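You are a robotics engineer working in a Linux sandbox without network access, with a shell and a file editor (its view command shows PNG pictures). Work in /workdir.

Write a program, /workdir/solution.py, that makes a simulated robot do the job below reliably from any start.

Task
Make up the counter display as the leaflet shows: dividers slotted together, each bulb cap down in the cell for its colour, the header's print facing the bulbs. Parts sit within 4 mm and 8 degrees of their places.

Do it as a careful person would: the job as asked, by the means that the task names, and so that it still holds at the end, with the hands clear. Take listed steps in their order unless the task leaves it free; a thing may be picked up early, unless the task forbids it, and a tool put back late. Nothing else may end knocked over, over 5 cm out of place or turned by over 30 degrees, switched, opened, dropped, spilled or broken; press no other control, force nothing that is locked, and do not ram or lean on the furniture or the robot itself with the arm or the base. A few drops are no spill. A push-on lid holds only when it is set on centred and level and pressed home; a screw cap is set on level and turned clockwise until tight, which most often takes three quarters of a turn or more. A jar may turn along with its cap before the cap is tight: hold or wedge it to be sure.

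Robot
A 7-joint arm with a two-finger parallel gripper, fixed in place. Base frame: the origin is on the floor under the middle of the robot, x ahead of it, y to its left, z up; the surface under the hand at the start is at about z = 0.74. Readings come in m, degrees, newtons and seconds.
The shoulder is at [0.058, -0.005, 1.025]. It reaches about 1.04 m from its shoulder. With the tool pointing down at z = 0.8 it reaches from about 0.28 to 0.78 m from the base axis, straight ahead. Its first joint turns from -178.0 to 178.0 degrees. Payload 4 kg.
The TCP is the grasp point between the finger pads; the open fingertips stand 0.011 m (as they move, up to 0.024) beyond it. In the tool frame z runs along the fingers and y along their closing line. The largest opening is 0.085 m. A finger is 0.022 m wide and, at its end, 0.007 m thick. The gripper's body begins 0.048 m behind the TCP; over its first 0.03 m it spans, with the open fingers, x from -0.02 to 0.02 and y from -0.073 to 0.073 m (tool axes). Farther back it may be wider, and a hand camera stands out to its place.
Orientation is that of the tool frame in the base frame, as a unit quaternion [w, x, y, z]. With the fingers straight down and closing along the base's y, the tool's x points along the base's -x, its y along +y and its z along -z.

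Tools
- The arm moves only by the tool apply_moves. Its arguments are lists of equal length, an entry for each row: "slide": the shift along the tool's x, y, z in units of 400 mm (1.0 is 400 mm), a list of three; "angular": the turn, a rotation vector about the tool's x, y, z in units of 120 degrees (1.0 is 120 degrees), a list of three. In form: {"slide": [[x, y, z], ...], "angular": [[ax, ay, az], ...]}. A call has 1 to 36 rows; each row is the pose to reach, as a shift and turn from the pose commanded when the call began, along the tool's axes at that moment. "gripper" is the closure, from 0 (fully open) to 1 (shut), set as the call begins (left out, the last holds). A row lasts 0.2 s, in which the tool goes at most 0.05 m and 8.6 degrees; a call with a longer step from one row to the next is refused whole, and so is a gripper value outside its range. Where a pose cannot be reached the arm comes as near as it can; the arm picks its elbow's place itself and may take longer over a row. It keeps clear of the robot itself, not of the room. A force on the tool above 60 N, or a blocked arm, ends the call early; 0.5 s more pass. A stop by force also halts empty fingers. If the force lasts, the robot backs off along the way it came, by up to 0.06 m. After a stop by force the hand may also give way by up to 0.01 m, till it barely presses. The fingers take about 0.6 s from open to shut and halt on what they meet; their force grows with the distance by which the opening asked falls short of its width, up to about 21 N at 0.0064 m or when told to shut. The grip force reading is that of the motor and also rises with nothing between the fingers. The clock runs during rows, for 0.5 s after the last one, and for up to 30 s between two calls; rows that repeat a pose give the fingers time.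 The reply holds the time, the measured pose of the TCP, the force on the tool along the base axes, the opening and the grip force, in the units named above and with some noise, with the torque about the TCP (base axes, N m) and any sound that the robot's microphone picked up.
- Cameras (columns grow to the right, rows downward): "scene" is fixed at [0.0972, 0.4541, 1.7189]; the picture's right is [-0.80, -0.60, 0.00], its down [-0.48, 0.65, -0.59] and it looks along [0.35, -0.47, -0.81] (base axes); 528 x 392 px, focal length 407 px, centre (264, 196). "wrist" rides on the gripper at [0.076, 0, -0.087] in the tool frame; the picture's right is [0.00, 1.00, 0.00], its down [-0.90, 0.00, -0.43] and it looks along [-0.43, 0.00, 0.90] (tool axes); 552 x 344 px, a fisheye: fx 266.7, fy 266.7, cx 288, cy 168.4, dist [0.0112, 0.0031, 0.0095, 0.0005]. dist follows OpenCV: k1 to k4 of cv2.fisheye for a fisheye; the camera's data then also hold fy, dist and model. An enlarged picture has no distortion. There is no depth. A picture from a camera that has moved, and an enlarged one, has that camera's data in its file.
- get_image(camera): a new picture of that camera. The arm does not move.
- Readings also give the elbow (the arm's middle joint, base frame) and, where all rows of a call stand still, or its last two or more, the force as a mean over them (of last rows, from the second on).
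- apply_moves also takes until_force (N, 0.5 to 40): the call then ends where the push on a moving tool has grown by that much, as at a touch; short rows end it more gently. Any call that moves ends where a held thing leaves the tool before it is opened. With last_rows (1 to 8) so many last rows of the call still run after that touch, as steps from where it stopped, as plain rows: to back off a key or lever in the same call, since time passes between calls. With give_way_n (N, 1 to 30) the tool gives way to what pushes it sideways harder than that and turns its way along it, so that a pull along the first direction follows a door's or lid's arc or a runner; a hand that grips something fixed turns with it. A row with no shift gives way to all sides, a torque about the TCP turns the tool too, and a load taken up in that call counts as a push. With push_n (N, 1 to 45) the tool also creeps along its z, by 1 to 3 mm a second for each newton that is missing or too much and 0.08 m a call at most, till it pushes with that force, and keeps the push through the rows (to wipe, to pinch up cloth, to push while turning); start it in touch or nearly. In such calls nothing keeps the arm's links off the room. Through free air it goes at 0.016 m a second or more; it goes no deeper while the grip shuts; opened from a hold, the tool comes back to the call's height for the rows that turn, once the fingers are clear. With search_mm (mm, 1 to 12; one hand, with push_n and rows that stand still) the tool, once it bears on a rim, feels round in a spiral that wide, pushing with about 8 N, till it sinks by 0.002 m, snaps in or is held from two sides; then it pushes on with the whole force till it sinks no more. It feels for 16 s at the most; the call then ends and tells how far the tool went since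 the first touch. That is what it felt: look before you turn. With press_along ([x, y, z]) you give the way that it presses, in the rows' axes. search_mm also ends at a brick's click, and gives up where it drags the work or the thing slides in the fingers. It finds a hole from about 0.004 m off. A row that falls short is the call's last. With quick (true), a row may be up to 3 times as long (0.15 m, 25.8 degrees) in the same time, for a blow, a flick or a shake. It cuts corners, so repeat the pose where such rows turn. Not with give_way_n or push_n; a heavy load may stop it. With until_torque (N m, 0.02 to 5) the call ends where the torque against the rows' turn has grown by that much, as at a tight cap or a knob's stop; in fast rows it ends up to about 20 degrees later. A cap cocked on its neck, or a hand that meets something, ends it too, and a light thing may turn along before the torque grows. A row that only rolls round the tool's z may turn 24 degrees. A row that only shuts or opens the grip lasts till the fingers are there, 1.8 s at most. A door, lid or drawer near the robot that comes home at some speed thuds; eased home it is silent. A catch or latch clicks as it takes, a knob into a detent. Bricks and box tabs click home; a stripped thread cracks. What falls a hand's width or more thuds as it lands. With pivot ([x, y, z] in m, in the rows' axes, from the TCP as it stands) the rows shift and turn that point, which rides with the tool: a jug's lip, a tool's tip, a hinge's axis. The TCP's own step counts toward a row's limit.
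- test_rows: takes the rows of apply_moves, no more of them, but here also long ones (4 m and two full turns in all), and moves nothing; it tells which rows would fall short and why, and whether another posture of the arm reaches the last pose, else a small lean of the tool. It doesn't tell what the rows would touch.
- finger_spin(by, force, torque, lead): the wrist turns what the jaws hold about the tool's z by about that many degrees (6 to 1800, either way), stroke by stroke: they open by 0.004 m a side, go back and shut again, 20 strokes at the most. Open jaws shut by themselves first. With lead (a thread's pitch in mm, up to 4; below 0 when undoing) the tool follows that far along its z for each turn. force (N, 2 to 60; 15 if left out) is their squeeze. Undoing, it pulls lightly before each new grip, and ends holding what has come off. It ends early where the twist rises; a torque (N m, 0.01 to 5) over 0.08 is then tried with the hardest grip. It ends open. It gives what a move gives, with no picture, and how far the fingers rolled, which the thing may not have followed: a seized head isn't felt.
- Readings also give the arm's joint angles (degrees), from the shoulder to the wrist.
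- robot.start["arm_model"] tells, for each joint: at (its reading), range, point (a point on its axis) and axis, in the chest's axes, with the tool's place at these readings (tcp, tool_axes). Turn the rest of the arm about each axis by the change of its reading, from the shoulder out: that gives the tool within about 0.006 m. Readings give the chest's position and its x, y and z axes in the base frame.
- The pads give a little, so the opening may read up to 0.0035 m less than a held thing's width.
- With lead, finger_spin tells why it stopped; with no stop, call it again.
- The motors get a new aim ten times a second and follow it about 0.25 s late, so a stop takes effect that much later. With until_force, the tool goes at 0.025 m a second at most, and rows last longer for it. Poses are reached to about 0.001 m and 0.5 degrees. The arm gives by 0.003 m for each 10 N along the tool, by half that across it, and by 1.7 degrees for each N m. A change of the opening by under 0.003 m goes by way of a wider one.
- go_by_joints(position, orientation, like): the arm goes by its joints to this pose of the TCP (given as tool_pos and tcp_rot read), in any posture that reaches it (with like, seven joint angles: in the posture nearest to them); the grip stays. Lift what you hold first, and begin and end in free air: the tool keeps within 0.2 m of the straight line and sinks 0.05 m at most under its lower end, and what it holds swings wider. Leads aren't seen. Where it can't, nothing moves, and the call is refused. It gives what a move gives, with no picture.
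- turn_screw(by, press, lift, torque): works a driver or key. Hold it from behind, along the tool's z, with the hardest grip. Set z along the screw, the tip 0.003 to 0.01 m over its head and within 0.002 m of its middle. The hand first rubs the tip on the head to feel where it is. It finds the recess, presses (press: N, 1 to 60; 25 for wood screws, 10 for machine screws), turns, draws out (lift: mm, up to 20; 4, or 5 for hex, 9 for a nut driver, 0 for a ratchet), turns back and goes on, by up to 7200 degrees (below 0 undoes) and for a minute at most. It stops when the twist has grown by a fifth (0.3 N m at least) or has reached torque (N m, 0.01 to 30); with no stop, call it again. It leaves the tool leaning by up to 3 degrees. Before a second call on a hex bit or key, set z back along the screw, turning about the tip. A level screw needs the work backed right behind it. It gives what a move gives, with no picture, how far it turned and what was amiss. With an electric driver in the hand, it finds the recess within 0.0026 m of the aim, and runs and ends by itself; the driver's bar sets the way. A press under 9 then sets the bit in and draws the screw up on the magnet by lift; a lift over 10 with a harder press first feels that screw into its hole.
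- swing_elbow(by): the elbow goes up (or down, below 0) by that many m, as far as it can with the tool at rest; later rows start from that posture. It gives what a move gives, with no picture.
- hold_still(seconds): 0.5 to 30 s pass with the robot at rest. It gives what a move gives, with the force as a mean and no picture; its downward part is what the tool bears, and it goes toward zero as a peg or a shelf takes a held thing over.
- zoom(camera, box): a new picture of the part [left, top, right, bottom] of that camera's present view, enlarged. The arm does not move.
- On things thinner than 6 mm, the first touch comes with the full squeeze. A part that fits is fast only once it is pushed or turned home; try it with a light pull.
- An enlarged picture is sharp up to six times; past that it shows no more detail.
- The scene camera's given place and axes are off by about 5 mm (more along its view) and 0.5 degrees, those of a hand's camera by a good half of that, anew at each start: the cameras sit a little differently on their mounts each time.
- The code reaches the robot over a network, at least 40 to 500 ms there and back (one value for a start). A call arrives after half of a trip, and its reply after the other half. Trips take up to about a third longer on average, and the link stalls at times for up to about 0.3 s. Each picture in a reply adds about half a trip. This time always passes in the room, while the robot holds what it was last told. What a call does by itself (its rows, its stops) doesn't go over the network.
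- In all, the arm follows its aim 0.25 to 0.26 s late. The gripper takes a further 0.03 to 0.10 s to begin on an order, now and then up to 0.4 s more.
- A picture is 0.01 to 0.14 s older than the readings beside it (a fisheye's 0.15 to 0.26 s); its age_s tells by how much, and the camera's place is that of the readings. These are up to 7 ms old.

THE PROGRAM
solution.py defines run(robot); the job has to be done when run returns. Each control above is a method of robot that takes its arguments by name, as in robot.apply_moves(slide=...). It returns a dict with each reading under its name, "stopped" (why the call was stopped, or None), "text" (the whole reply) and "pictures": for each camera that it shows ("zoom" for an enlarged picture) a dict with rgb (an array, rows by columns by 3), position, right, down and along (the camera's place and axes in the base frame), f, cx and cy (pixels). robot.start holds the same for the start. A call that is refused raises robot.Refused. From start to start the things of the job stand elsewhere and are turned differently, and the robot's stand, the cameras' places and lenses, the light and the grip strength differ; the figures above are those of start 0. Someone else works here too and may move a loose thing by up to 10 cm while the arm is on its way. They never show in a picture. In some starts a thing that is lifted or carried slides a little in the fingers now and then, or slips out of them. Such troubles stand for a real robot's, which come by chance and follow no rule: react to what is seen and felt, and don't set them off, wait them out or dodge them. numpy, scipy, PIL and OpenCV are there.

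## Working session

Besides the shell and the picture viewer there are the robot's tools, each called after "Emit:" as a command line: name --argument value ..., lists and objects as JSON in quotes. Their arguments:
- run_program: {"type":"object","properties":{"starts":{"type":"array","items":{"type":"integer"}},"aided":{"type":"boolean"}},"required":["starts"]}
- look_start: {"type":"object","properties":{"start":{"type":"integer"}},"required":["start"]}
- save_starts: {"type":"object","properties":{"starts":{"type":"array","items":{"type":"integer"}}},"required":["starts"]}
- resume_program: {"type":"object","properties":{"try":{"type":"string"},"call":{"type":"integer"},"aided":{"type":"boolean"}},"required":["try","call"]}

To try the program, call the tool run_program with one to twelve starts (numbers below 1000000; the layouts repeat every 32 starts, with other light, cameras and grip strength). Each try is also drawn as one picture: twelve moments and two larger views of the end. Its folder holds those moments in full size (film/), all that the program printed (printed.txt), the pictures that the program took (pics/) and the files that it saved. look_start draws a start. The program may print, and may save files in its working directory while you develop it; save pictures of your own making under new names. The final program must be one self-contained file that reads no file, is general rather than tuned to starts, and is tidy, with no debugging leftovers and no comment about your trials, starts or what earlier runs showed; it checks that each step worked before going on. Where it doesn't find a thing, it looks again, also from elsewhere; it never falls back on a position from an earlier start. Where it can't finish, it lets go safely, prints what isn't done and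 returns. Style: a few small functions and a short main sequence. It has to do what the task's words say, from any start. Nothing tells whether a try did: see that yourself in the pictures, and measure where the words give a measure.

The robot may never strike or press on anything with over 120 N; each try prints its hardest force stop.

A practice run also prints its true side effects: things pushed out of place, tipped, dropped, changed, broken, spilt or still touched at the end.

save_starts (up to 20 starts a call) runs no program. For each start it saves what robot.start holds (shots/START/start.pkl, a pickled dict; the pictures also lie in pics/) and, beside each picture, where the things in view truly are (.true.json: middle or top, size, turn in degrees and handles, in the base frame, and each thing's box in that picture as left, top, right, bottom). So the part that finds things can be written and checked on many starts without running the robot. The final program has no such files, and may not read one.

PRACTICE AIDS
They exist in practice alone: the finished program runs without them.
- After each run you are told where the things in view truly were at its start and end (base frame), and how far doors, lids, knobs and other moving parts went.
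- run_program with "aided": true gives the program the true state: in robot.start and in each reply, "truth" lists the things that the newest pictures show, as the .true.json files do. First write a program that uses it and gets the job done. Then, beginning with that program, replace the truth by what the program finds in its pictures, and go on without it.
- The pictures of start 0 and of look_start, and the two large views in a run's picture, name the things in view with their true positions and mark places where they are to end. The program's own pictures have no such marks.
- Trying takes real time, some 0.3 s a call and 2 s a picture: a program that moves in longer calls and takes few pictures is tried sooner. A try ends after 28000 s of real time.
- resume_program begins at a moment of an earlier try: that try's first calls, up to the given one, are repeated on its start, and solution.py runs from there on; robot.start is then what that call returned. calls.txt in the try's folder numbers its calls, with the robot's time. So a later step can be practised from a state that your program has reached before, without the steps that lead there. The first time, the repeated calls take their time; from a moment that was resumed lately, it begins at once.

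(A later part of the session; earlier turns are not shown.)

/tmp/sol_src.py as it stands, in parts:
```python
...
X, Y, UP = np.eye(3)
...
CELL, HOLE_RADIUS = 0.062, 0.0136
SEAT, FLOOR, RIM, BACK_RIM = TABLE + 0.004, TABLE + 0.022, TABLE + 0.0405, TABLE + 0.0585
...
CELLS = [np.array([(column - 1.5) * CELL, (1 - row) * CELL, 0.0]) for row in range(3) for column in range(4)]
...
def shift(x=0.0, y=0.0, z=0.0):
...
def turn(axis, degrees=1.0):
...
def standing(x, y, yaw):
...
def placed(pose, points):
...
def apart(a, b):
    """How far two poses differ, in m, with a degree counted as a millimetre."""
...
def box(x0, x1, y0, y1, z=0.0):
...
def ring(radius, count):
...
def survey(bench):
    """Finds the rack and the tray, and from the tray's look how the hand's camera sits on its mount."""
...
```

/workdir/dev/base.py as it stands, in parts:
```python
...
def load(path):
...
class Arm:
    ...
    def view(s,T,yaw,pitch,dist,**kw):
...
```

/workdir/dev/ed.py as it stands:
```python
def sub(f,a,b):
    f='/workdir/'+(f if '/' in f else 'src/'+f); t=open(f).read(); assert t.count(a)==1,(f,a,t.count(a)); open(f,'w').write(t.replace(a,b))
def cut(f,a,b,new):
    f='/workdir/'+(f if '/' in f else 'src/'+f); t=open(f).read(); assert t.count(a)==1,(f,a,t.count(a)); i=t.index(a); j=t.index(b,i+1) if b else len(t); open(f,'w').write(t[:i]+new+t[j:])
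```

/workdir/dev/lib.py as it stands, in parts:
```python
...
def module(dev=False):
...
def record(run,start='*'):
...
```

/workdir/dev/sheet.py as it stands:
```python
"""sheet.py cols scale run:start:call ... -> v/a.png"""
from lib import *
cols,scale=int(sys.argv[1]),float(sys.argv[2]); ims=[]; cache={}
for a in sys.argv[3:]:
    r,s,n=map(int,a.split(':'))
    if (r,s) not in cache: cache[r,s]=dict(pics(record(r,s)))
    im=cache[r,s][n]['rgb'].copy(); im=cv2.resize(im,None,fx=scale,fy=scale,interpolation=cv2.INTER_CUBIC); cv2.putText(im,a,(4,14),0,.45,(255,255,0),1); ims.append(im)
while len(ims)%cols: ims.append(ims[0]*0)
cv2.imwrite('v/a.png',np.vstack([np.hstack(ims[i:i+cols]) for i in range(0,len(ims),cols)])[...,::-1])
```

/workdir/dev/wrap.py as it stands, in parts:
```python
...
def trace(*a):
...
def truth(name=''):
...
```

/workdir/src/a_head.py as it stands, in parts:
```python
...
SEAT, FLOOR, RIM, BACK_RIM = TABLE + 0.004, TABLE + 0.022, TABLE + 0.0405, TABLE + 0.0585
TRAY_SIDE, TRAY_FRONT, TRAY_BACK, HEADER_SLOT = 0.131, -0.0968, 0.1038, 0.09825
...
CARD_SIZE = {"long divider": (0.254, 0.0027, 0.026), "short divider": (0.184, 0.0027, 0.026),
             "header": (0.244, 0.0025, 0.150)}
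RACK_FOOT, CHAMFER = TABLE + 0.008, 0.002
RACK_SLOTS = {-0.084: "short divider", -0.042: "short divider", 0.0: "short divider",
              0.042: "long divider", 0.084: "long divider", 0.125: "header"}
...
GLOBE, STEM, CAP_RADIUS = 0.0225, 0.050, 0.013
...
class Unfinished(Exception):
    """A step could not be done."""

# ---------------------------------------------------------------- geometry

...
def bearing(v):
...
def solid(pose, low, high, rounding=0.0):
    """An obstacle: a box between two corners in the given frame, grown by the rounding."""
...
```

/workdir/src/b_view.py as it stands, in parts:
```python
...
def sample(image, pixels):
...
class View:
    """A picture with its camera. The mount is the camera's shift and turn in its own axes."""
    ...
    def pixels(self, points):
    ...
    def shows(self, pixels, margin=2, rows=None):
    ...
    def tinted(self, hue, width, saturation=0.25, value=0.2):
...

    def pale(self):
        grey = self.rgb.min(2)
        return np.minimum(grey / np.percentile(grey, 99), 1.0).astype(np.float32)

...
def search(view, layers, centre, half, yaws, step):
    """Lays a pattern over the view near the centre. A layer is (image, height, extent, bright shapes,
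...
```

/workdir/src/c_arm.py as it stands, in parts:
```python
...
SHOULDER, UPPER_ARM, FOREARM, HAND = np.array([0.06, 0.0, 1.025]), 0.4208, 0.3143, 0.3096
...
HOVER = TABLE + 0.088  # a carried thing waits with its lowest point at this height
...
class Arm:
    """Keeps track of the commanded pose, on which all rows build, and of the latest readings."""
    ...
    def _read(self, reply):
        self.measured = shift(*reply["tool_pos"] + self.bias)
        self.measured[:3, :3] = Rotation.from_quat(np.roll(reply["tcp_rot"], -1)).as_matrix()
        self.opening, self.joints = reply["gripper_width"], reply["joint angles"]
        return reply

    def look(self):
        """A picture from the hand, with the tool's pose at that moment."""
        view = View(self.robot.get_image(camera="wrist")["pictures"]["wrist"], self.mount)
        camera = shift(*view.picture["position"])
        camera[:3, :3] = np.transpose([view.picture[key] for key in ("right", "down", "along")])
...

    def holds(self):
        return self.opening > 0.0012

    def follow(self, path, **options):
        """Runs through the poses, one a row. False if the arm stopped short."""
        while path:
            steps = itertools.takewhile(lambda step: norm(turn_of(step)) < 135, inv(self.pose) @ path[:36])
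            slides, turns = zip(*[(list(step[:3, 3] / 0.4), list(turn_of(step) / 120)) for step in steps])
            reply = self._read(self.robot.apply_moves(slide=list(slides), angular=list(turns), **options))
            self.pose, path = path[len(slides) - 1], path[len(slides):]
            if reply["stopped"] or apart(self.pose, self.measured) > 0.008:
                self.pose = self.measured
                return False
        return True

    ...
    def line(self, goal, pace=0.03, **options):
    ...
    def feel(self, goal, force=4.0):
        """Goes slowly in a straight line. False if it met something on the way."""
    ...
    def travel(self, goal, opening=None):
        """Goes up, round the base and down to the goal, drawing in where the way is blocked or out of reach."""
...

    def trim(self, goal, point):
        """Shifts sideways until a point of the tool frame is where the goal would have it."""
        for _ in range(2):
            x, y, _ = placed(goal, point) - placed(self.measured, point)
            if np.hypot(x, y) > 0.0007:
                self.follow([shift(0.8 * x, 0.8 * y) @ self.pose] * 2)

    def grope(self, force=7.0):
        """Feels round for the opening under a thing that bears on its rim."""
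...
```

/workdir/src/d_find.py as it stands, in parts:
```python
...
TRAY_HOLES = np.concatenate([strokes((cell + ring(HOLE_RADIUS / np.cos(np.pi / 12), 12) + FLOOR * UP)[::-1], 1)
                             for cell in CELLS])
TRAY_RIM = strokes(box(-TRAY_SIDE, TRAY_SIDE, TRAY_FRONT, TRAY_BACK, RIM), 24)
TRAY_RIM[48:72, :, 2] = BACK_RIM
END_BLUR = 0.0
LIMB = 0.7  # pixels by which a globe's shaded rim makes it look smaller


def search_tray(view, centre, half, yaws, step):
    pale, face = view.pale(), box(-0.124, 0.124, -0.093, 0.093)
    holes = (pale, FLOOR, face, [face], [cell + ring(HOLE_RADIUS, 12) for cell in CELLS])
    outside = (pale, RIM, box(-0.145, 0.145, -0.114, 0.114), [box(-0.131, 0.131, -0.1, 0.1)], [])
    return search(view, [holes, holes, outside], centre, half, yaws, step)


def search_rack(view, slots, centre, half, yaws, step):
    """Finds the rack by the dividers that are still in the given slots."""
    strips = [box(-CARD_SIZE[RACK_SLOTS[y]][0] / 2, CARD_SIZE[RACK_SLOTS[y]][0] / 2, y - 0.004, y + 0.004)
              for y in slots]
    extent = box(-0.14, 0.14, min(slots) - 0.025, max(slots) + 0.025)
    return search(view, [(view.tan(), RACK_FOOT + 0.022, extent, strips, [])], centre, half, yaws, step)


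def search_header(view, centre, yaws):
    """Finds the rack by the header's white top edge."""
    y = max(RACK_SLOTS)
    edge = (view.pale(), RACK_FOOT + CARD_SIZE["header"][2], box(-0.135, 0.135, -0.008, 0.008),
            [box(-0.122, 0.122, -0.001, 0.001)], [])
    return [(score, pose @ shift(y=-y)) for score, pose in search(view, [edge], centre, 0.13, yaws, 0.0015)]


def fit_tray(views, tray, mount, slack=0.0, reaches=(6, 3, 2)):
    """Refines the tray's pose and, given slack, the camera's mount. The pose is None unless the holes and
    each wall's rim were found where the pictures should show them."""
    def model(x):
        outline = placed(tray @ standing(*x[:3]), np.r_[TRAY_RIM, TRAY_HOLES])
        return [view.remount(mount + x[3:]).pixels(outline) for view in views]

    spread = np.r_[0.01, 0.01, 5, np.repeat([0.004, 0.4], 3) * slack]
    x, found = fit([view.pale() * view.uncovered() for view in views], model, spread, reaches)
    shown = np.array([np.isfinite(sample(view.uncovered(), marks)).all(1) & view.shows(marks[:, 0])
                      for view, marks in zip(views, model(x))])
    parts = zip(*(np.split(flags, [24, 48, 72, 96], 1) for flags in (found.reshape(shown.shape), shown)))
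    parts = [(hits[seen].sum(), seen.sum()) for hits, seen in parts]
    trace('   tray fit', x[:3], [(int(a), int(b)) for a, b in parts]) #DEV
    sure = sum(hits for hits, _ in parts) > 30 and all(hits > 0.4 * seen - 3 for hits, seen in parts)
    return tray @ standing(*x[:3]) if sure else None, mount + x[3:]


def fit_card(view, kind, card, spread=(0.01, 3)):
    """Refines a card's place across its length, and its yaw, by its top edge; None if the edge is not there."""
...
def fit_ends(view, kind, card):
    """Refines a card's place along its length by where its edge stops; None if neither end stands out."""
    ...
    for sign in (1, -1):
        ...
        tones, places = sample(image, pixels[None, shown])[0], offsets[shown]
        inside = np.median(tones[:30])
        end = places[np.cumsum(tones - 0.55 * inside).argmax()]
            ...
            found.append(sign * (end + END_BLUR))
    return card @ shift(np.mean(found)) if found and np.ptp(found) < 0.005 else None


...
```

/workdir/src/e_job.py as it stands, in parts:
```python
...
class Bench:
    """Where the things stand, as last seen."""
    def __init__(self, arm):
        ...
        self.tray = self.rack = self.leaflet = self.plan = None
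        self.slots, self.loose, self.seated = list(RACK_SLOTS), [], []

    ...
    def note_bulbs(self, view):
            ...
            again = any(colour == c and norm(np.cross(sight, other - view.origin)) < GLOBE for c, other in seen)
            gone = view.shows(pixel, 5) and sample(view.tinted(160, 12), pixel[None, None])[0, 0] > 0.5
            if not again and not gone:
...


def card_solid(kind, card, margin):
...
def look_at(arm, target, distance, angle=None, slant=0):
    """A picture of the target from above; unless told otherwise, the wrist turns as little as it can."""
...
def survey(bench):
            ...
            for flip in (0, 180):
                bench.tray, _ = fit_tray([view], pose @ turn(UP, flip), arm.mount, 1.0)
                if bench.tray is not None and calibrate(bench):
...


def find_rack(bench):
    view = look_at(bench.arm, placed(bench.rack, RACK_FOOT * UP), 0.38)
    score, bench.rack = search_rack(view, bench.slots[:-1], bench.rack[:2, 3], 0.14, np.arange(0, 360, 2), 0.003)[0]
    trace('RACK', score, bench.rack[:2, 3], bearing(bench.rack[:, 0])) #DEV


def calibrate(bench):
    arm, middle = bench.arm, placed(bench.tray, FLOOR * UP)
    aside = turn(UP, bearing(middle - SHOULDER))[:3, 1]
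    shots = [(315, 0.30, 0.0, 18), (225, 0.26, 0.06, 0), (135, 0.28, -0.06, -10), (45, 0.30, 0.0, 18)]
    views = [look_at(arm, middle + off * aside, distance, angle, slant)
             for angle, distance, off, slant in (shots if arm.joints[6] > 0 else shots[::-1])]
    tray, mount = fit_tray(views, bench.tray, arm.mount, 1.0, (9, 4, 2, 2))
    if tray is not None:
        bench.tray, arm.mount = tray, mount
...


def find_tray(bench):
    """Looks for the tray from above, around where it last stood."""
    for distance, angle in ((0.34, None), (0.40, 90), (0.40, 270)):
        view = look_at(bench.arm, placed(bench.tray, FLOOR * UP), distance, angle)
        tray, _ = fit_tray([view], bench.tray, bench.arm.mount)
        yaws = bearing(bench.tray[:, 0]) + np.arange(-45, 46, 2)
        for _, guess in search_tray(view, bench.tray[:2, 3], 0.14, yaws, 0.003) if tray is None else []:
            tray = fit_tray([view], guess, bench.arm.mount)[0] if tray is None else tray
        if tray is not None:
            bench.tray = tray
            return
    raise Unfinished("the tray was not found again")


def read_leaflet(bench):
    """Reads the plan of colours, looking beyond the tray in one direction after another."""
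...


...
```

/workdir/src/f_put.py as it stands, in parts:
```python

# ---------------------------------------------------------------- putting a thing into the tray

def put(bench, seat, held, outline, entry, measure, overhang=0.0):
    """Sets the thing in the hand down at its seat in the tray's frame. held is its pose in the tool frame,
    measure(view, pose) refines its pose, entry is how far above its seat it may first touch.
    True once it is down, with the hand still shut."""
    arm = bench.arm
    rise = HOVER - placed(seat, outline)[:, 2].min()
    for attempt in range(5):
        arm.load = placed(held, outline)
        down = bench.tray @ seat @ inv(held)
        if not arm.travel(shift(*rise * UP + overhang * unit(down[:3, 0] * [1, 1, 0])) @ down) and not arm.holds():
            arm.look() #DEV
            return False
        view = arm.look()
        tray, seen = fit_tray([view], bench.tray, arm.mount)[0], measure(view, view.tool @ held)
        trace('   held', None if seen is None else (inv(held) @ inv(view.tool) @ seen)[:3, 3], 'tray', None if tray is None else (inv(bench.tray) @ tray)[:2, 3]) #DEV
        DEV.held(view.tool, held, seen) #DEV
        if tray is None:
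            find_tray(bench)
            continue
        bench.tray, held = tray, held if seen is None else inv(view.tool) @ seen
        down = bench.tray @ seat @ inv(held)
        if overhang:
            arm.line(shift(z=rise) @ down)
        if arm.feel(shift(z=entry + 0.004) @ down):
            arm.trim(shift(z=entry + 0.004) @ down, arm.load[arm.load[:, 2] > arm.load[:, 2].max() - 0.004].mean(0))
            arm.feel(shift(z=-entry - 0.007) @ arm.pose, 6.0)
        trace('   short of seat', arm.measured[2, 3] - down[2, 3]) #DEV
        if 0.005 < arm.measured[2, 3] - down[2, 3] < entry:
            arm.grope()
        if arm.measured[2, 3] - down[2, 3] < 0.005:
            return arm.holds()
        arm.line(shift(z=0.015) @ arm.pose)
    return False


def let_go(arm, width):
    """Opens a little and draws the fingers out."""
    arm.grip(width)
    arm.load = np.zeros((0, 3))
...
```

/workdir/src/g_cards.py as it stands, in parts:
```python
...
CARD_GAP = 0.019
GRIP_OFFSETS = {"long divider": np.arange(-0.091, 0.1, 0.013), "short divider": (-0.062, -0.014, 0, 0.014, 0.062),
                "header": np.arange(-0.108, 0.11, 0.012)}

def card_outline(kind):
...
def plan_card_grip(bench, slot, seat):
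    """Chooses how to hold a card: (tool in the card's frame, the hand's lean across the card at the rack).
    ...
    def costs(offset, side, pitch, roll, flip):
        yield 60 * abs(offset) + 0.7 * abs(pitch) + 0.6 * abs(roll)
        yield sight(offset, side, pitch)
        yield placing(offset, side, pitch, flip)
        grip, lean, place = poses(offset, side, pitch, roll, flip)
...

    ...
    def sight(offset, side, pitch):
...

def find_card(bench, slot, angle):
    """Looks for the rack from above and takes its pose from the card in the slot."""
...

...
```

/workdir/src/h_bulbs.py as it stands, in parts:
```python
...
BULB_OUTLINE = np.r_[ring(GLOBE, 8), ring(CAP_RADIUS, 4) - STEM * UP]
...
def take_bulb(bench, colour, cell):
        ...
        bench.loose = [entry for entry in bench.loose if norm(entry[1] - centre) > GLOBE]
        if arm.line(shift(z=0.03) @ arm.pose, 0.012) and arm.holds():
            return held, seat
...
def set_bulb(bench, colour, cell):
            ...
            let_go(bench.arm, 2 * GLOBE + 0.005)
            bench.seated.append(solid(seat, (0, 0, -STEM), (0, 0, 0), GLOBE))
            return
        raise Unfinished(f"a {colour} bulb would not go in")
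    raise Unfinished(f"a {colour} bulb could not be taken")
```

```bash
cd /workdir && grep -B1 "^RACK" runs/015_start*/log.txt | cut -c1-90 | grep -v '^--' | paste - - | cut -c1-200; python dev/sheet.py 3 1 15:8:14 15:7:14 15:6:14 15:4:15 15:9:15 15:8:16
```

```text
runs/015_start10/log.txt-  #14 get_image {'camera': 'wrist'} t=None p=None F=None T=None w	runs/015_start10/log.txt:RACK 0.6581217 [0.151 0.633] -40.00000000000002
runs/015_start11/log.txt-  #14 get_image {'camera': 'wrist'} t=None p=None F=None T=None w	runs/015_start11/log.txt:RACK 0.57346743 [0.431 0.301] -90.00000000000001
runs/015_start3/log.txt-  #14 get_image {'camera': 'wrist'} t=None p=None F=None T=None w=	runs/015_start3/log.txt:RACK 0.53035057 [0.466 0.35 ] -105.99999999999999
runs/015_start4/log.txt-  #14 get_image {'camera': 'wrist'} t=None p=None F=None T=None w=	runs/015_start4/log.txt:RACK 0.46079448 [0.104 0.56 ] -58.00000000000002
runs/015_start6/log.txt-  #14 get_image {'camera': 'wrist'} t=None p=None F=None T=None w=	runs/015_start6/log.txt:RACK 0.4268464 [0.049 0.673] -54.00000000000002
runs/015_start7/log.txt-  #14 get_image {'camera': 'wrist'} t=None p=None F=None T=None w=	runs/015_start7/log.txt:RACK 0.64000195 [0.484 0.214] -80.00000000000003
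runs/015_start8/log.txt-  #14 get_image {'camera': 'wrist'} t=None p=None F=None T=None w=	runs/015_start8/log.txt:RACK 0.6122398 [0.467 0.452] 72.0
runs/015_start9/log.txt-  #14 get_image {'camera': 'wrist'} t=None p=None F=None T=None w=	runs/015_start9/log.txt:RACK 0.671218 [0.202 0.609] -46.00000000000001Traceback (most recent call last):
  File "/workdir/dev/sheet.py", line 7, in <module>
    im=cache[r,s][n]['rgb'].copy(); im=cv2.resize(im,None,fx=scale,fy=scale,interpolation=cv2.INTER_CUBIC); cv2.putText(im,a,(4,14),0,.45,(255,255,0),1); ims.append(im)
       ~~~~~~~~~~^^^
KeyError: 15
```

```bash
cd /workdir && python dev/sheet.py 3 1 15:8:14 15:7:14 15:6:14 15:4:14 15:9:14 15:3:14
```

```text
(no output)
```

View /workdir/v/a.png

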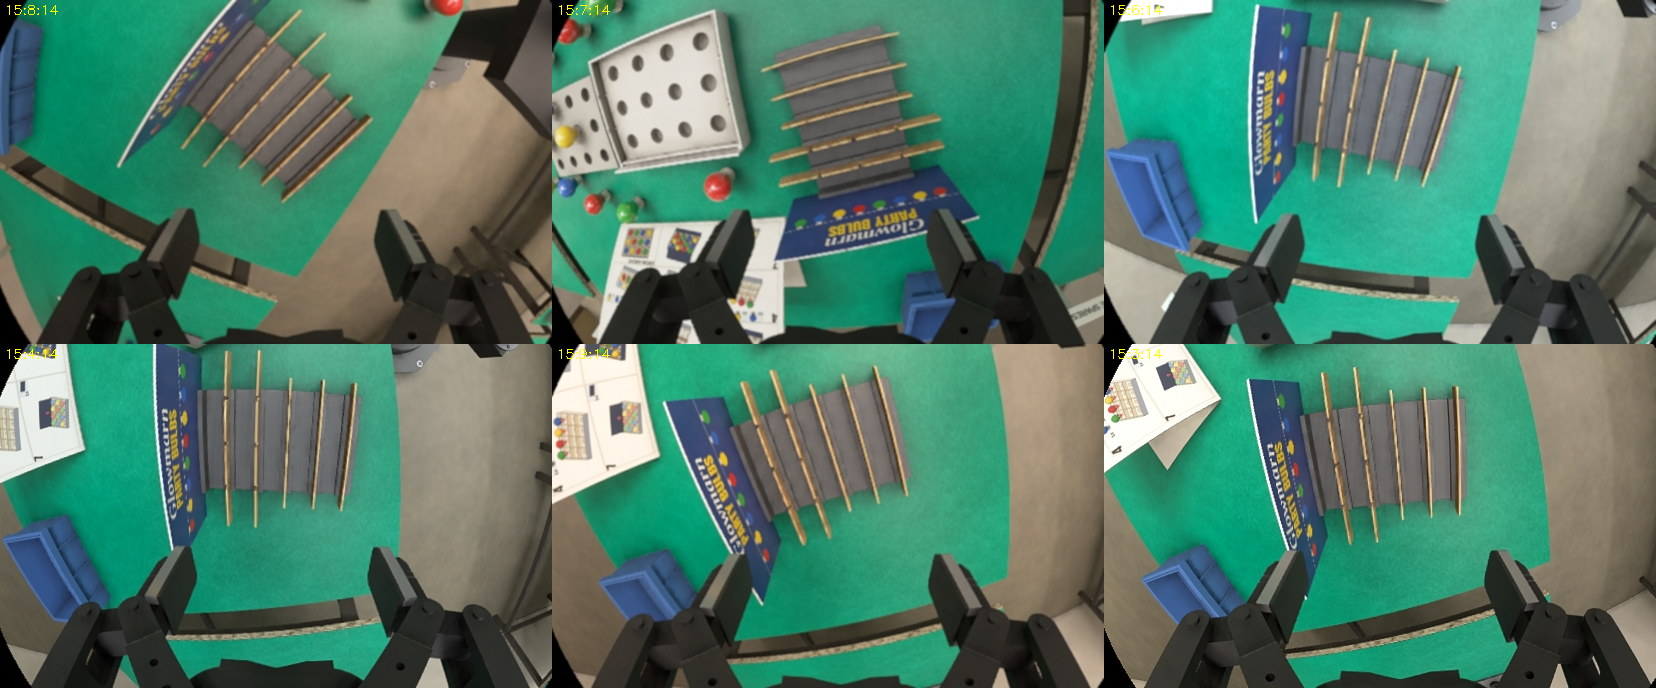

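```bash
cd /workdir && grep -h "TRUE held header\|^TRAY" runs/015_start{4,9,10,11}/log.txt | cut -c1-150; grep -h "short of seat" runs/015_start{4,9,10,11}/log.txt | awk '{printf "%.1f ", $4*1000}'; echo; grep -h "TRUE held divider" runs/015_start{4,9,10,11}/log.txt | cut -c45-150; cat runs/015_start9/printed.txt; grep -n "" runs/015_start9/calls.txt | sed -n 256,260p | cut -c1-150
```

```text
TRAY [0.3331 0.3621] -36.3513935359077 [ 0.0029  0.0035 -0.0024 -0.0367  0.0439  0.0158]
TRAY [0.3786 0.3524] -42.078505851182804 [-0.0004  0.001   0.0023 -0.0939 -0.0476  0.0016]
   TRUE held header moved in hand mm (tool axes) [4.1 1.  0.7] left after look [-3.7  1.2  0.7] tilt 0
   TRUE held header moved in hand mm (tool axes) [-5.3  0.6  0.5] left after look None tilt 1
TRAY [0.2549 0.3802] -134.99467266735496 [ 0.0003  0.0017  0.0015 -0.2455  0.0846  0.2548]
   TRUE held header moved in hand mm (tool axes) [-1.8 -0.5  1.3] left after look None tilt 0
   TRUE held header moved in hand mm (tool axes) [-1.5 -0.2  1.2] left after look [-1.4 -0.4  1.2] tilt 0
TRAY [ 0.4935 -0.0123] -91.19224854525962 [-0.0001  0.0025  0.0006 -0.3029  0.1761  0.3906]
   TRUE held header moved in hand mm (tool axes) [0.6 0.4 0.1] left after look [-0.1  1.2  0.1] tilt 0
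   TRUE held header moved in hand mm (tool axes) [2.5 0.3 2.7] left after look None tilt 2
   TRUE held header moved in hand mm (tool axes) [ 3.  -0.1  2.7] left after look [ 2.8 -0.6  2.7] tilt 2
   TRUE held header moved in hand mm (tool axes) [ 3.2 -0.1  2.3] left after look [ 3.  -2.   2.3] tilt 2
   TRUE held header moved in hand mm (tool axes) [3.1 0.3 2.9] left after look None tilt 2
-1.3 -0.1 0.9 0.2 0.2 -0.1 -0.4 -0.1 4.0 -0.1 10.2 0.0 0.0 0.5 0.2 11.0 -3.4 -0.2 -0.1 0.0 -0.1 -0.3 10.0 10.6 9.0 0.2 -0.2 9.7 9.8 0.2 -0.4 -0.1 -0.2 0.2 37.3 0.9 -0.2 -0.5 0.0 -0.1 -0.3 0.2 4.0 -0.1 10.2 -0.0 0.2 10.3 0.0 9.4 -0.2 0.0 0.6 4.1 0.8 2.1 3.5 0.0 0.2 10.4 -0.1 -0.2 -0.1 -0.2 10.4 -0.5 4.3 0.2 4.0 
axes) [ 1.6 -0.1  1.9] left after look [ 0.2 -0.   1.9] tilt 4
axes) [-0.2 -0.1 -0.7] left after look [-0.7 -0.  -0.7] tilt 1
axes) [-0.  -0.3  1.1] left after look [-0.2 -0.2  1.1] tilt 0
axes) [-2.  -0.3 -0.2] left after look [-0.6 -0.2 -0.2] tilt 0
axes) [-1.9 -1.1  0.5] left after look [-0.4 -0.9  0.5] tilt 0
axes) [-0.6  0.2 -0.6] left after look [-0.3  0.3 -0.6] tilt 1
axes) [-1.  -0.6 -0.5] left after look [-0.7 -0.5 -0.5] tilt 1
axes) [-0.3  0.5  0.4] left after look [-0.1  0.7  0.4] tilt 0
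axes) [-1.3  0.5  0.1] left after look [-0.6  0.7  0.1] tilt 1
axes) [-0.1  0.3 -0.5] left after look [-0.   0.5 -0.5] tilt 0
axes) [-1.  -0.7  1.2] left after look [-1.  -0.8  1.2] tilt 1
axes) [-0.4 -0.3 -0.8] left after look [-0.  -0.4 -0.8] tilt 1
axes) [ 1.3 -0.1 -0.4] left after look [ 1.  -0.  -0.4] tilt 0
axes) [-0.5 -0.8 -0.1] left after look [ 0.1 -0.7 -0.1] tilt 0
axes) [-0.2 -0.3 -0.5] left after look [ 0.7 -0.2 -0.5] tilt 0
axes) [0.3 0.4 4.1] left after look [-0.5 -0.1  4.1] tilt 3
axes) [ 0.3  0.2 -0.7] left after look [ 0.4 -0.3 -0.7] tilt 1
axes) [-1.2 -0.4  0.6] left after look [-0.7 -0.8  0.6] tilt 0
axes) [-0.2 -0.4  2. ] left after look [ 0.1 -0.8  2. ] tilt 1
axes) [-0.9 -0.4 -0.6] left after look [-0.2 -0.8 -0.6] tilt 0
Not finished: the tray was not found again
calls 283 real s 581
256:256 600.9 s apply_moves
257:257 602.6 s apply_moves
258:258 607.4 s apply_moves
259:259 608.7 s apply_moves
260:260 608.9 s get_image
```

```bash
cd /workdir && cat > /tmp/e.py <<'EOF'
import sys; sys.path.insert(0,'/workdir/dev')
from ed import *
# ends: second pass with the level halfway between inside and outside
cut('d_find.py','        inside = np.median(tones[:30])','    return card @ shift(np.mean(found))','''        inside, outside = np.median(tones[:30]), 0.0
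        for _ in range(2):
            end = places[np.cumsum(tones - (inside + outside) / 2).argmax()]
            outside = np.interp(end + 0.003, places, tones)
        trace('   end', sign, beyond, round(end * 1000, 1), inside, outside) #DEV
        if inside > 0.1 and outside < 0.4 * inside and places[20] < end < places[-1] - 0.003:
            found.append(sign * (end + END_BLUR))
''')
cut('d_find.py','def search_tray(','def search_rack(','''def search_tray(view, centre, half, yaws, step, filled=0):
    """Finds the tray by its outline and, while no cell is filled, by its holes."""
    face, around, outline = (box(-x, x, -y, y) for x, y in ((0.124, 0.093), (0.145, 0.114), (0.131, 0.1)))
    if filled:
        return search(view, [(1 - view.table(), RIM, around, [outline], [box(-0.115, 0.115, -0.085, 0.085)][:0])],
                      centre, half, yaws, step)
    holes = (view.pale(), FLOOR, face, [face], [cell + ring(HOLE_RADIUS, 12) for cell in CELLS])
    return search(view, [holes, holes, (view.pale(), RIM, around, [outline], [])], centre, half, yaws, step)


''')
sub('b_view.py','    def pale(self):','''    def table(self):
        return self.tinted(160, 14, 0.25, 0.1)

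    def pale(self):''')
sub('d_find.py','def fit_tray(views, tray, mount, slack=0.0, reaches=(6, 3, 2)):','def fit_tray(views, tray, mount, filled=0, slack=0.0, reaches=(6, 3, 2)):')
sub('d_find.py','np.r_[TRAY_RIM, TRAY_HOLES])','np.r_[TRAY_RIM, TRAY_HOLES[12 * filled:]])')
sub('e_job.py','pose @ turn(UP, flip), arm.mount, 1.0)','pose @ turn(UP, flip), arm.mount, slack=1.0)')
sub('e_job.py','arm.mount, 1.0, (9, 4, 2, 2))','arm.mount, slack=1.0, reaches=(9, 4, 2, 2))')
EOF
python /tmp/e.py; python dev/t_card.py 2>&1 | tail -9
cat > dev/t_full.py <<'EOF'
"""Tray search with cells filled."""
from lib import *
S=module(True); globals().update({k:v for k,v in vars(S).items() if not k.startswith('__') and k!='truth'}); S.trace=lambda *a:None
def mount_of(d):
    l=[l for l in open(d+'/log.txt') if l.startswith('TRAY')][-1]; return np.array(re.findall(r'\[(.*?)\]',l)[-1].split(),float)
for s in (4,9,10,11):
    rec=record(15,s); mount=mount_of(f'runs/015_start{s}'); out=[]
    for r in rec[90:]:
        if 'wrist' not in r[3]['pictures']: continue
        T=[t for t in r[3]['truth'] if 'tray' in t['name']]
        if not T: continue
        v=View(r[3]['pictures']['wrist'],mount); t=T[0]; true=standing(*t['centre'][:2],t['yaw'])@shift(0,-0.0039)
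        if not v.shows(v.pixels(placed(true,[[0,0,RIM]])),30,230).all(): continue
        g=search_tray(v,true[:2,3]+[0.06,-0.05],0.14,t['yaw']+np.arange(-45,46,2),0.003,12)
        f=[fit_tray([v],p,mount,12)[0] for _,p in g]
        out.append(f"{r[0]}:h{v.origin[2]-RIM:.2f}:"+'/'.join('%.0f'%(apart(p,true)*1000) for _,p in g[:1])+'>'+'/'.join('-' if p is None else '%.0f'%(apart(p,true)*1000) for p in f))
    print(s,' '.join(out))
EOF
python dev/t_full.py
```

```text
high long divider 19 none 9 mean -1.48 sd 1.46
high short divider 53 none 21 mean 0.08 sd 0.93
high header 4 none 3 mean 1.87 sd 0.00
low long divider 23 none 6 mean -1.12 sd 0.57
low short divider 31 none 8 mean -1.14 sd 0.80
low header 4 none 1 mean -0.93 sd 0.32
held long divider 21 none 1 mean -1.19 sd 0.41
held short divider 35 none 1 mean -1.04 sd 0.61
held header 10 none 9 mean -1.43 sd 0.00
4 101:h0.23:8>2/-/- 108:h0.20:12>1/-/- 118:h0.17:13>-/-/- 123:h0.20:7>1/-/- 138:h0.20:3>1/-/- 153:h0.20:20>1/-/- 168:h0.20:12>0/-/- 183:h0.19:27>-/-/- 198:h0.20:9>1/-/- 206:h0.23:27>21/-/- 213:h0.20:28>-/-/- 228:h0.20:1>1/-/- 242:h0.16:6>-/-/- 256:h0.20:13>-/-/- 269:h0.30:5>0/-/- 271:h0.32:5>1/-/- 274:h0.38:7>1/-/- 277:h0.38:5>1/-
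9 114:h0.20:8>1/-/- 128:h0.20:7>1/-/- 142:h0.20:5>1/-/- 156:h0.20:13>1/-/- 162:h0.23:30>33/-/- 169:h0.20:8>1/-/- 176:h0.22:25>-/-/- 178:h0.17:245>-/-/- 183:h0.19:6>1/-/- 190:h0.22:27>-/-/- 192:h0.17:63>-/-/- 197:h0.20:3>1/-/- 210:h0.20:16>-/-/- 223:h0.20:13>1/-/- 237:h0.20:239>-/-/- 267:h0.29:95>-/-/- 276:h0.29:85>-/-/- 278:h0.31:5>1/-/- 280:h0.37:5>1/- 283:h0.37:8>2/-
10 95:h0.20:9>2/-/- 103:h0.17:55>-/-/- 108:h0.20:16>-/-/- 115:h0.22:37>-/-/- 122:h0.20:19>-/-/- 128:h0.23:12>3/-/- 130:h0.17:15>5/-/- 164:h0.20:17>-/-/- 171:h0.23:81>-/-/- 173:h0.17:56>-/-/- 178:h0.20:16>-/-/- 184:h0.22:48>-/-/- 191:h0.20:26>-/-/- 219:h0.20:1>0/-/- 233:h0.20:3>1/-/- 246:h0.20:21>-/-/- 260:h0.29:6>2/-/- 262:h0.31:8>2/-/- 264:h0.37:6>2/-/- 266:h0.29:6>2/-/- 268:h0.31:8>1/-/- 270:h0.37:6>1/-/- 273:h0.37:8>1/-/-
11 102:h0.23:8>2/-/- 104:h0.17:14>-/-/- 109:h0.20:6>2/-/- 115:h0.23:21>-/-/- 122:h0.20:6>-/-/- 137:h0.17:10>-/-/- 151:h0.21:6>1/-/- 165:h0.20:6>1/-/- 171:h0.23:21>-/-/- 178:h0.20:6>1/-/- 193:h0.20:8>4/-/- 227:h0.22:6>1/-/- 241:h0.20:12>-/-/- 255:h0.20:13>-/-/- 257:h0.32:6>2/-/- 259:h0.20:13>-/-/- 272:h0.29:3>1/-/- 274:h0.32:6>1/- 277:h0.37:8>2/- 280:h0.29:4>2/-/- 282:h0.32:6>2/- 285:h0.37:6>2/- 288:h0.29:6>2/-/- 290:h0.32:6>2/- 293:h0.37:6>1/- 296:h0.30:4>2/-/- 298:h0.31:6>2/-/- 301:h0.37:6>2/- 304:h0.29:4>2/-/- 306:h0.32:6>2/-/-
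```

```bash
cd /workdir && cat > /tmp/e.py <<'EOF'
import sys; sys.path.insert(0,'/workdir/dev')
from ed import *
sub('d_find.py','END_BLUR = 0.0\n','END_BLUR = 0.001  # how much shorter a card looks at each end, for its cut corners\n')
cut('d_find.py','    if filled:\n','def search_rack(','''    holes = (view.pale(), FLOOR, face, [face], [cell + ring(HOLE_RADIUS, 12) for cell in CELLS])
    layers = [(1 - view.table() if filled else view.pale(), RIM, around, [outline], [])]
    return search(view, layers + ([] if filled else [holes, holes]), centre, half, yaws, step)


''')
sub('d_find.py','def search_header(','''def print_share(view, rack):
    """How much of the header's face is blue, if the rack stands so."""
    face = np.stack(np.meshgrid(np.arange(-0.1, 0.1, 0.01), max(RACK_SLOTS), RACK_FOOT + np.arange(0.03, 0.13, 0.01)), -1)
    return sample(view.tinted(225, 20, 0.3, 0.08), view.pixels(placed(rack, face[0]))).mean()


def search_header(''')
sub('a_head.py','''# ---------------------------------------------------------------- geometry''','''class Slipped(Exception):
    """The thing in the hand has left it."""


# ---------------------------------------------------------------- geometry''')
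# arm
sub('c_arm.py','''        self.opening, self.joints = reply["gripper_width"], reply["joint angles"]
        return reply
''','''        self.opening, self.joints = reply["gripper_width"], reply["joint angles"]
        self.force, self.torque = np.array(reply["force"]), np.array(reply["torque"])
        if len(self.load) and (self.opening < 0.0012 or "left the tool" in (reply["stopped"] or "")):
            self.pose, self.load = self.measured, self.load[:0]
            raise Slipped
        return reply
''')
cut('c_arm.py','    def holds(self):','    def follow(','')
sub('e_job.py','        self.slots, self.loose, self.seated = list(RACK_SLOTS), [], []','        self.slots, self.loose, self.seated, self.filled = list(RACK_SLOTS), [], [], 0')
sub('e_job.py','sample(view.tinted(160, 12), pixel','sample(view.table(), pixel')
cut('e_job.py','def find_rack(','def calibrate(','''def find_rack(bench):
    """Finds the full rack by its dividers, and which way round it stands by the header's print."""
    for distance, angle in ((0.38, None), (0.42, 90), (0.42, 270)):
        view = look_at(bench.arm, placed(bench.rack, RACK_FOOT * UP), distance, angle)
        for score, rack in search_rack(view, bench.slots[:-1], bench.rack[:2, 3], 0.18, np.arange(0, 360, 2), 0.003):
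            bench.rack = max(rack, rack @ turn(UP, 180), key=lambda rack: print_share(view, rack))
            trace('RACK', score, print_share(view, bench.rack), bench.rack[:2, 3], bearing(bench.rack[:, 0])) #DEV
            if score > 0.3 and print_share(view, bench.rack) > 0.25:
                return
            break
    raise Unfinished("the rack was not found")


''')
cut('e_job.py','def find_tray(','def read_leaflet(','''def find_tray(bench):
    """Looks for the tray from above, around where it last stood."""
    yaws = bearing(bench.tray[:, 0]) + np.arange(-45, 46, 2)
    for distance, angle in ((0.36, None), (0.42, 90), (0.42, 270)):
        view = look_at(bench.arm, placed(bench.tray, FLOOR * UP), distance, angle)
        for _, guess in search_tray(view, bench.tray[:2, 3], 0.14, yaws, 0.003, bench.filled):
            tray, _ = fit_tray([view], guess, bench.arm.mount, bench.filled, reaches=(9, 4, 2))
            if tray is not None:
                bench.tray = tray
                return
    raise Unfinished("the tray was not found again")


''')
open('/workdir/src/f_put.py','w').write('''

# ---------------------------------------------------------------- putting a thing into the tray

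def aim(bench, seat, held, outline, measure):
    """Carries the thing in the hand over its seat in the tray's frame and looks at both. held is its pose in
    the tool frame, and is returned as refined by measure(view, pose)."""
    arm = bench.arm
    for _ in range(3):
        arm.load = placed(held, outline)
        arm.travel(shift(z=HOVER - placed(seat, outline)[:, 2].min()) @ bench.tray @ seat @ inv(held))
        view = arm.look()
        tray, seen = fit_tray([view], bench.tray, arm.mount, bench.filled)[0], measure(view, view.tool @ held)
        trace('   held', None if seen is None else (inv(held) @ inv(view.tool) @ seen)[:3, 3], 'tray', None if tray is None else (inv(bench.tray) @ tray)[:2, 3]) #DEV
        DEV.held(view.tool, held, seen) #DEV
        if tray is not None:
            bench.tray = tray
            return held if seen is None else inv(view.tool) @ seen
        find_tray(bench)
    return held


def put(bench, seat, held, outline, entry, measure):
    """Lowers the thing in the hand to its seat; entry is how far above it the thing may first touch.
    True once it is down, with the hand still shut."""
    arm = bench.arm
    for _ in range(5):
        held = aim(bench, seat, held, outline, measure)
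        down = bench.tray @ seat @ inv(held)
        if arm.feel(shift(z=entry + 0.004) @ down):
            arm.trim(shift(z=entry + 0.004) @ down)
            arm.feel(shift(z=-entry - 0.007) @ arm.pose, 6.0)
        trace('   short of seat', arm.measured[2, 3] - down[2, 3]) #DEV
        if 0.005 < arm.measured[2, 3] - down[2, 3] < entry:
            arm.grope()
        if arm.measured[2, 3] - down[2, 3] < 0.005:
            return True
        arm.line(shift(z=0.015) @ arm.pose)
    return False


def let_go(arm, width):
    """Opens a little and draws the fingers out."""
    arm.load = arm.load[:0]
    arm.grip(width)
    arm.line(shift(z=0.02) @ arm.pose @ shift(z=-0.03))
''')
sub('c_arm.py','''    def trim(self, goal, point):
        """Shifts sideways until a point of the tool frame is where the goal would have it."""
''','''    def trim(self, goal):
        """Shifts sideways until the foot of the load is where the goal would have it."""
        heights = placed(goal, self.load)[:, 2]
        point = self.load[heights < heights.min() + 0.002].mean(0)
''')
sub('g_cards.py','"header": np.arange(-0.108, 0.11, 0.012)}','"header": np.arange(-0.108, 0.11, 0.012)}')
sub('g_cards.py','''        yield 60 * abs(offset) + 0.7 * abs(pitch) + 0.6 * abs(roll)
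        yield sight(offset, side, pitch)
''','''        yield 60 * abs(offset) + 0.7 * abs(pitch) + 0.6 * abs(roll)
        yield 500 * abs(offset) if kind == "header" else sight(offset, side, pitch)
''')
cut('g_cards.py','def find_card(',None,'''def find_card(bench, slot):
    """Looks for the rack from above, by the cards that are still in it."""
    dividers, yaws = bench.slots[:-1], bearing(bench.rack[:, 0]) + np.arange(-40, 41, 2)
    ahead = bench.card(slot) @ shift(y=0 if dividers else -0.03)
    for distance, angle in ((0.28, None), (0.36, 90), (0.36, 270)):
        view = look_at(bench.arm, ahead[:3, 3], distance, angle)
        found = (search_rack(view, dividers, bench.rack[:2, 3], 0.14, yaws, 0.002) if dividers
                 else search_header(view, ahead[:2, 3], yaws))
        trace('   rack', [round(float(s), 2) for s, _ in found], found and apart(found[0][1], bench.rack)) #DEV
        if found and found[0][0] > 0.3:
            bench.rack = found[0][1]
            return
    raise Unfinished(f"a {RACK_SLOTS[slot]} was not found")


def find_header_end(bench, slot):
    """Looks closely at one end of the header, as neither shows once the hand is over its middle."""
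    card = bench.card(slot)
    for target in sorted(placed(card, [0.087 * X, -0.087 * X]), key=lambda point: norm(point - SHOULDER)):
        view = look_at(bench.arm, target, 0.17)
        seen = fit_card(view, "header", card)
        seen = seen if seen is None else fit_ends(view, "header", seen)
        DEV.card(seen, "header") #DEV
        if seen is not None:
            bench.rack = seen @ inv(card) @ bench.rack
            return


def take_card(bench, slot, seat):
    """Lifts the card out of the rack. Returns its pose in the tool frame and its seat, or None."""
    arm, kind = bench.arm, RACK_SLOTS[slot]
    find_card(bench, slot)
    if kind == "header":
        find_header_end(bench, slot)
    grip, lean, place = plan_card_grip(bench, slot, seat)
    arm.travel(bench.card(slot) @ lean @ grip @ shift(z=-0.045), CARD_GAP)
    view = arm.look()
    card = fit_card(view, kind, bench.card(slot))
    if card is None or apart(card, bench.card(slot)) > 0.007:
        return None
    seen = None if kind == "header" else fit_ends(view, kind, card)
    card = card if seen is None else seen
    DEV.card(card, kind) #DEV
    if arm.feel(card @ lean @ grip) and 0.0012 < arm.grip(0) < 0.009:
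        arm.load = placed(inv(grip), card_outline(kind))
        if arm.line(shift(z=0.03) @ arm.pose, 0.008):
            return inv(grip), place
    let_go(arm, CARD_GAP)
    return None


def put_header(bench, seat, held):
    """Lowers the header before the tray's back wall, brings it against the wall and slides it down into the slot.
    Where a corner bears on the slot's end, the torque tells which. True once it is down."""
    arm, along = bench.arm, 0.0
    for _ in range(8):
        aim(bench, seat, held, card_outline("header"), lambda view, card: None)
        down = bench.tray @ seat @ shift(along) @ inv(held)
        before = shift(*(BACK_RIM - SEAT - 0.006) * UP - 0.005 * bench.tray[:3, 1]) @ down
        if arm.feel(before):
            arm.trim(before)
            arm.line(shift(*0.008 * bench.tray[:3, 1]) @ arm.pose, 0.003)
            arm.feel(shift(z=SEAT - BACK_RIM) @ arm.pose, 6.0)
        trace('   short of seat', arm.measured[2, 3] - down[2, 3], 'along', along, 'across', (arm.measured - down)[:3, 3] @ bench.tray[:3, 1]) #DEV
        if arm.measured[2, 3] - down[2, 3] < 0.01:
            return True
        arm.follow([shift(z=-0.0015) @ arm.pose] * 3)
        trace('   bears at', arm.force, arm.torque @ bench.tray[:3, :3]) #DEV
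        along += 0.003 * np.sign(arm.torque @ bench.tray[:3, 1])
        arm.line(shift(z=0.015) @ arm.pose)
    return False


def set_card(bench, slot, seat):
    """Takes the card from its slot in the rack to its seat in the tray."""
    kind = RACK_SLOTS[slot]
    for _ in range(4):
        taken = take_card(bench, slot, seat)
        if taken is None:
            continue
        held, place = taken
        entry = RIM - FLOOR if kind == "long divider" else CARD_SIZE[kind][2]
        if not (put_header(bench, place, held) if kind == "header" else
                put(bench, place, held, card_outline(kind), entry, lambda view, card: fit_ends(view, kind, card))):
            raise Unfinished(f"a {kind} would not go in")
        let_go(bench.arm, 0.013)
        bench.slots.remove(slot)
        bench.seated.append(card_solid(kind, seat, 0.0))
        return
    raise Unfinished(f"a {kind} could not be taken")
''')
sub('h_bulbs.py','''        if arm.line(shift(z=0.03) @ arm.pose, 0.012) and arm.holds():''','''        arm.load = placed(held, BULB_OUTLINE)
        if arm.line(shift(z=0.03) @ arm.pose, 0.012):''')
sub('h_bulbs.py','''(0, 0, 0), GLOBE))
            return''','''(0, 0, 0), GLOBE))
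            bench.filled += 1
            return''')
EOF
python /tmp/e.py
cat > dev/x_header.py <<'EOF'


def restore(robot, run, stage):
    """Rebuilds the bench of an earlier try from its log, for resuming."""
    import glob,re
    bench=Bench(Arm(robot)); tray=DEV.truth('tray')
    here=np.array(robot.start['tool_pos'])
    for d in glob.glob(f'/workdir/runs/{run:03d}_start*'):
        text=open(d+'/log.txt').read()
        P=[np.array(p.split(','),float) for p in re.findall(r' p=\[(.*?)\]',text)]
        if min(norm(p-here) for p in P)<0.0012 and f"t={robot.start['clock']} " in text: break
    else: raise SystemExit('no such try')
    print(d)
    m=re.findall(r'TRAY \[(.*?)\] (\S+) \[(.*?)\]',text)[-1]
    bench.tray=standing(*map(float,m[0].split()),float(m[1])); bench.arm.mount=np.array(m[2].split(),float)
    m=re.findall(r'RACK .*?\[(.*?)\] (\S+)',text)[-1]; bench.rack=standing(*map(float,m[0].split()),float(m[1]))
    return bench


def run(robot):
    bench=restore(robot,15,'header'); bench.filled=12; bench.slots=[0.125]
    bench.seated=[solid(shift(*c+(SEAT+STEM)*UP),(0,0,-STEM),(0,0,0),GLOBE) for c in CELLS]
    read_leaflet(bench); find_tray(bench)
    set_card(bench, max(RACK_SLOTS), shift(0, HEADER_SLOT, SEAT + CARD_SIZE["header"][2]))
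    look_at(bench.arm,placed(bench.tray,RIM*UP),0.4); h=DEV.truth('header')[0]; t=DEV.truth('tray')[0]
    print(placed(inv(standing(*t['centre'][:2],t['yaw'])@shift(0,-0.0039)),h['centre']),h['tilt'],h['yaw']-t['yaw'])
EOF
python build.py dev/x_header.py; for s in 4 9 10 11; do grep -n "GRIP" runs/015_start$s/log.txt | tail -2 | head -1; done;  for s in 4 9 10 11; do grep -B1 "^GRIP" runs/015_start$s/log.txt | tail -5 | cut -c1-60; done
```

```text
1081 lines
411:GRIP (np.float64(-0.048000000000000015), 0, 0, 0, 0) 4.109354865611767
416:GRIP (np.float64(0.04799999999999997), 180, 0, 6, 0) 7.507787380534463
405:GRIP (np.float64(-0.03600000000000002), 0, 0, 15, 0) 14.819367515231125
423:GRIP (np.float64(-0.048000000000000015), 0, 0, 0, 0) 3.9118024247010856
  #260 apply_moves {'rows': 5} t=596.9 p=[0.3734, 0.2573, 0.
GRIP (np.float64(-0.048000000000000015), 0, 0, 0, 0) 4.10935
--
   rack 0.40480152
GRIP (np.float64(-0.048000000000000015), 0, 0, 0, 0) 4.09584
  #257 apply_moves {'rows': 5} t=602.6 p=[0.4082, 0.2389, 0.
GRIP (np.float64(0.04799999999999997), 180, 0, 6, 0) 7.50778
--
   rack 0.48991853
GRIP (np.float64(0.04799999999999997), 180, 0, 6, 0) 7.51509
  #251 apply_moves {'rows': 5} t=600.6 p=[0.1438, 0.3563, 0.
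GRIP (np.float64(-0.03600000000000002), 0, 0, 15, 0) 14.8193
--
   rack 0.47037095
GRIP (np.float64(-0.048000000000000015), 0, 0, 15, 0) 13.395
  #263 apply_moves {'rows': 5} t=536.0 p=[0.4277, -0.1024, 0
GRIP (np.float64(-0.048000000000000015), 0, 0, 0, 0) 3.91180
--
   rack 0.43129933
GRIP (np.float64(-0.048000000000000015), 0, 0, 0, 0) 3.92637
```

Emit:
resume_program --try "015_start9" --call 257 --aided true

```text
start 9: the program crashed; ended at 582 s after 0 calls; force stops 0; side effects: none; picture: runs/016_start9/film.png
truly, at the start (base frame, m): display tray middle [0.381, 0.355, 0.769], turned -42.0 degrees; long divider middle [0.229, 0.643, 0.761], turned -46.0 degrees; long divider middle [0.259, 0.672, 0.761], turned -46.0 degrees; short divider middle [0.139, 0.555, 0.761], turned -46.0 degrees; short divider middle [0.169, 0.584, 0.761], turned -46.0 degrees; short divider middle [0.199, 0.613, 0.761], turned -46.0 degrees; header card middle [0.287, 0.7, 0.823], turned -46.0 degrees; yellow party bulb middle [0.651, 0.358, 0.776], turned -81.0 degrees; blue party bulb middle [0.555, -0.021, 0.776], turned -137.0 degrees; green party bulb middle [0.629, -0.099, 0.776], turned 12.0 degrees; red party bulb middle [0.671, -0.033, 0.776], turned 61.0 degrees; blue party bulb middle [0.609, 0.134, 0.78], turned -45.0 degrees; green party bulb middle [0.708, 0.192, 0.776], turned 122.0 degrees; red party bulb middle [0.357, 0.155, 0.776], turned -168.0 degrees; yellow party bulb middle [0.498, 0.496, 0.776], turned 98.0 degrees; green party bulb middle [0.736, 0.042, 0.776], turned 179.0 degrees
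truly, at the end (base frame, m): display tray middle [0.384, 0.351, 0.769], turned -42.0 degrees; long divider middle [0.403, 0.372, 0.775], turned -42.0 degrees; long divider middle [0.363, 0.325, 0.775], turned -42.0 degrees; short divider middle [0.429, 0.307, 0.775], turned -131.0 degrees; short divider middle [0.382, 0.348, 0.775], turned -131.0 degrees; short divider middle [0.336, 0.389, 0.775], turned -131.0 degrees; header card middle [0.289, 0.698, 0.823], turned -46.0 degrees; yellow party bulb middle [0.651, 0.358, 0.776], turned -81.0 degrees; blue party bulb middle [0.57, -0.056, 0.759], turned -157.0 degrees; green party bulb middle [0.354, 0.456, 0.78], turned 104.0 degrees; red party bulb middle [0.698, -0.058, 0.759], turned 50.0 degrees; blue party bulb middle [0.313, 0.41, 0.78], turned -15.0 degrees; green party bulb middle [0.359, 0.369, 0.78], turned 170.0 degrees; red party bulb middle [0.4, 0.415, 0.78], turned -135.0 degrees; yellow party bulb middle [0.447, 0.373, 0.78], turned 100.0 degrees; green party bulb middle [0.364, 0.291, 0.792], turned -132.0 degrees
no such try
```

```bash
cd /workdir && cat > dev/x_cards.py <<'EOF'


def run(robot):
    bench = Bench(Arm(robot))
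    survey(bench); read_leaflet(bench); find_rack(bench)
    top = FLOOR + CARD_SIZE["long divider"][2]
    for slot, y in ((0.042, CELL / 2), (0.084, -CELL / 2)):
        set_card(bench, slot, shift(0, y, top))
    for slot, x in ((0.0, -CELL), (-0.042, 0), (-0.084, CELL)):
        set_card(bench, slot, shift(x, 0, top) @ turn(UP, 90))
    set_card(bench, max(RACK_SLOTS), shift(0, HEADER_SLOT, SEAT + CARD_SIZE["header"][2]))
    look_at(bench.arm,placed(bench.tray,RIM*UP),0.45); t=DEV.truth('tray')[0]; T=inv(standing(*t['centre'][:2],t['yaw'])@shift(0,-0.0039))
    for h in DEV.truth('header')+DEV.truth('divider'): print(h['name'],(placed(T,h['centre'])*1000).round(1),h['tilt'],h['yaw']-t['yaw'])
EOF
python build.py dev/x_cards.py
```

```text
1068 lines
```

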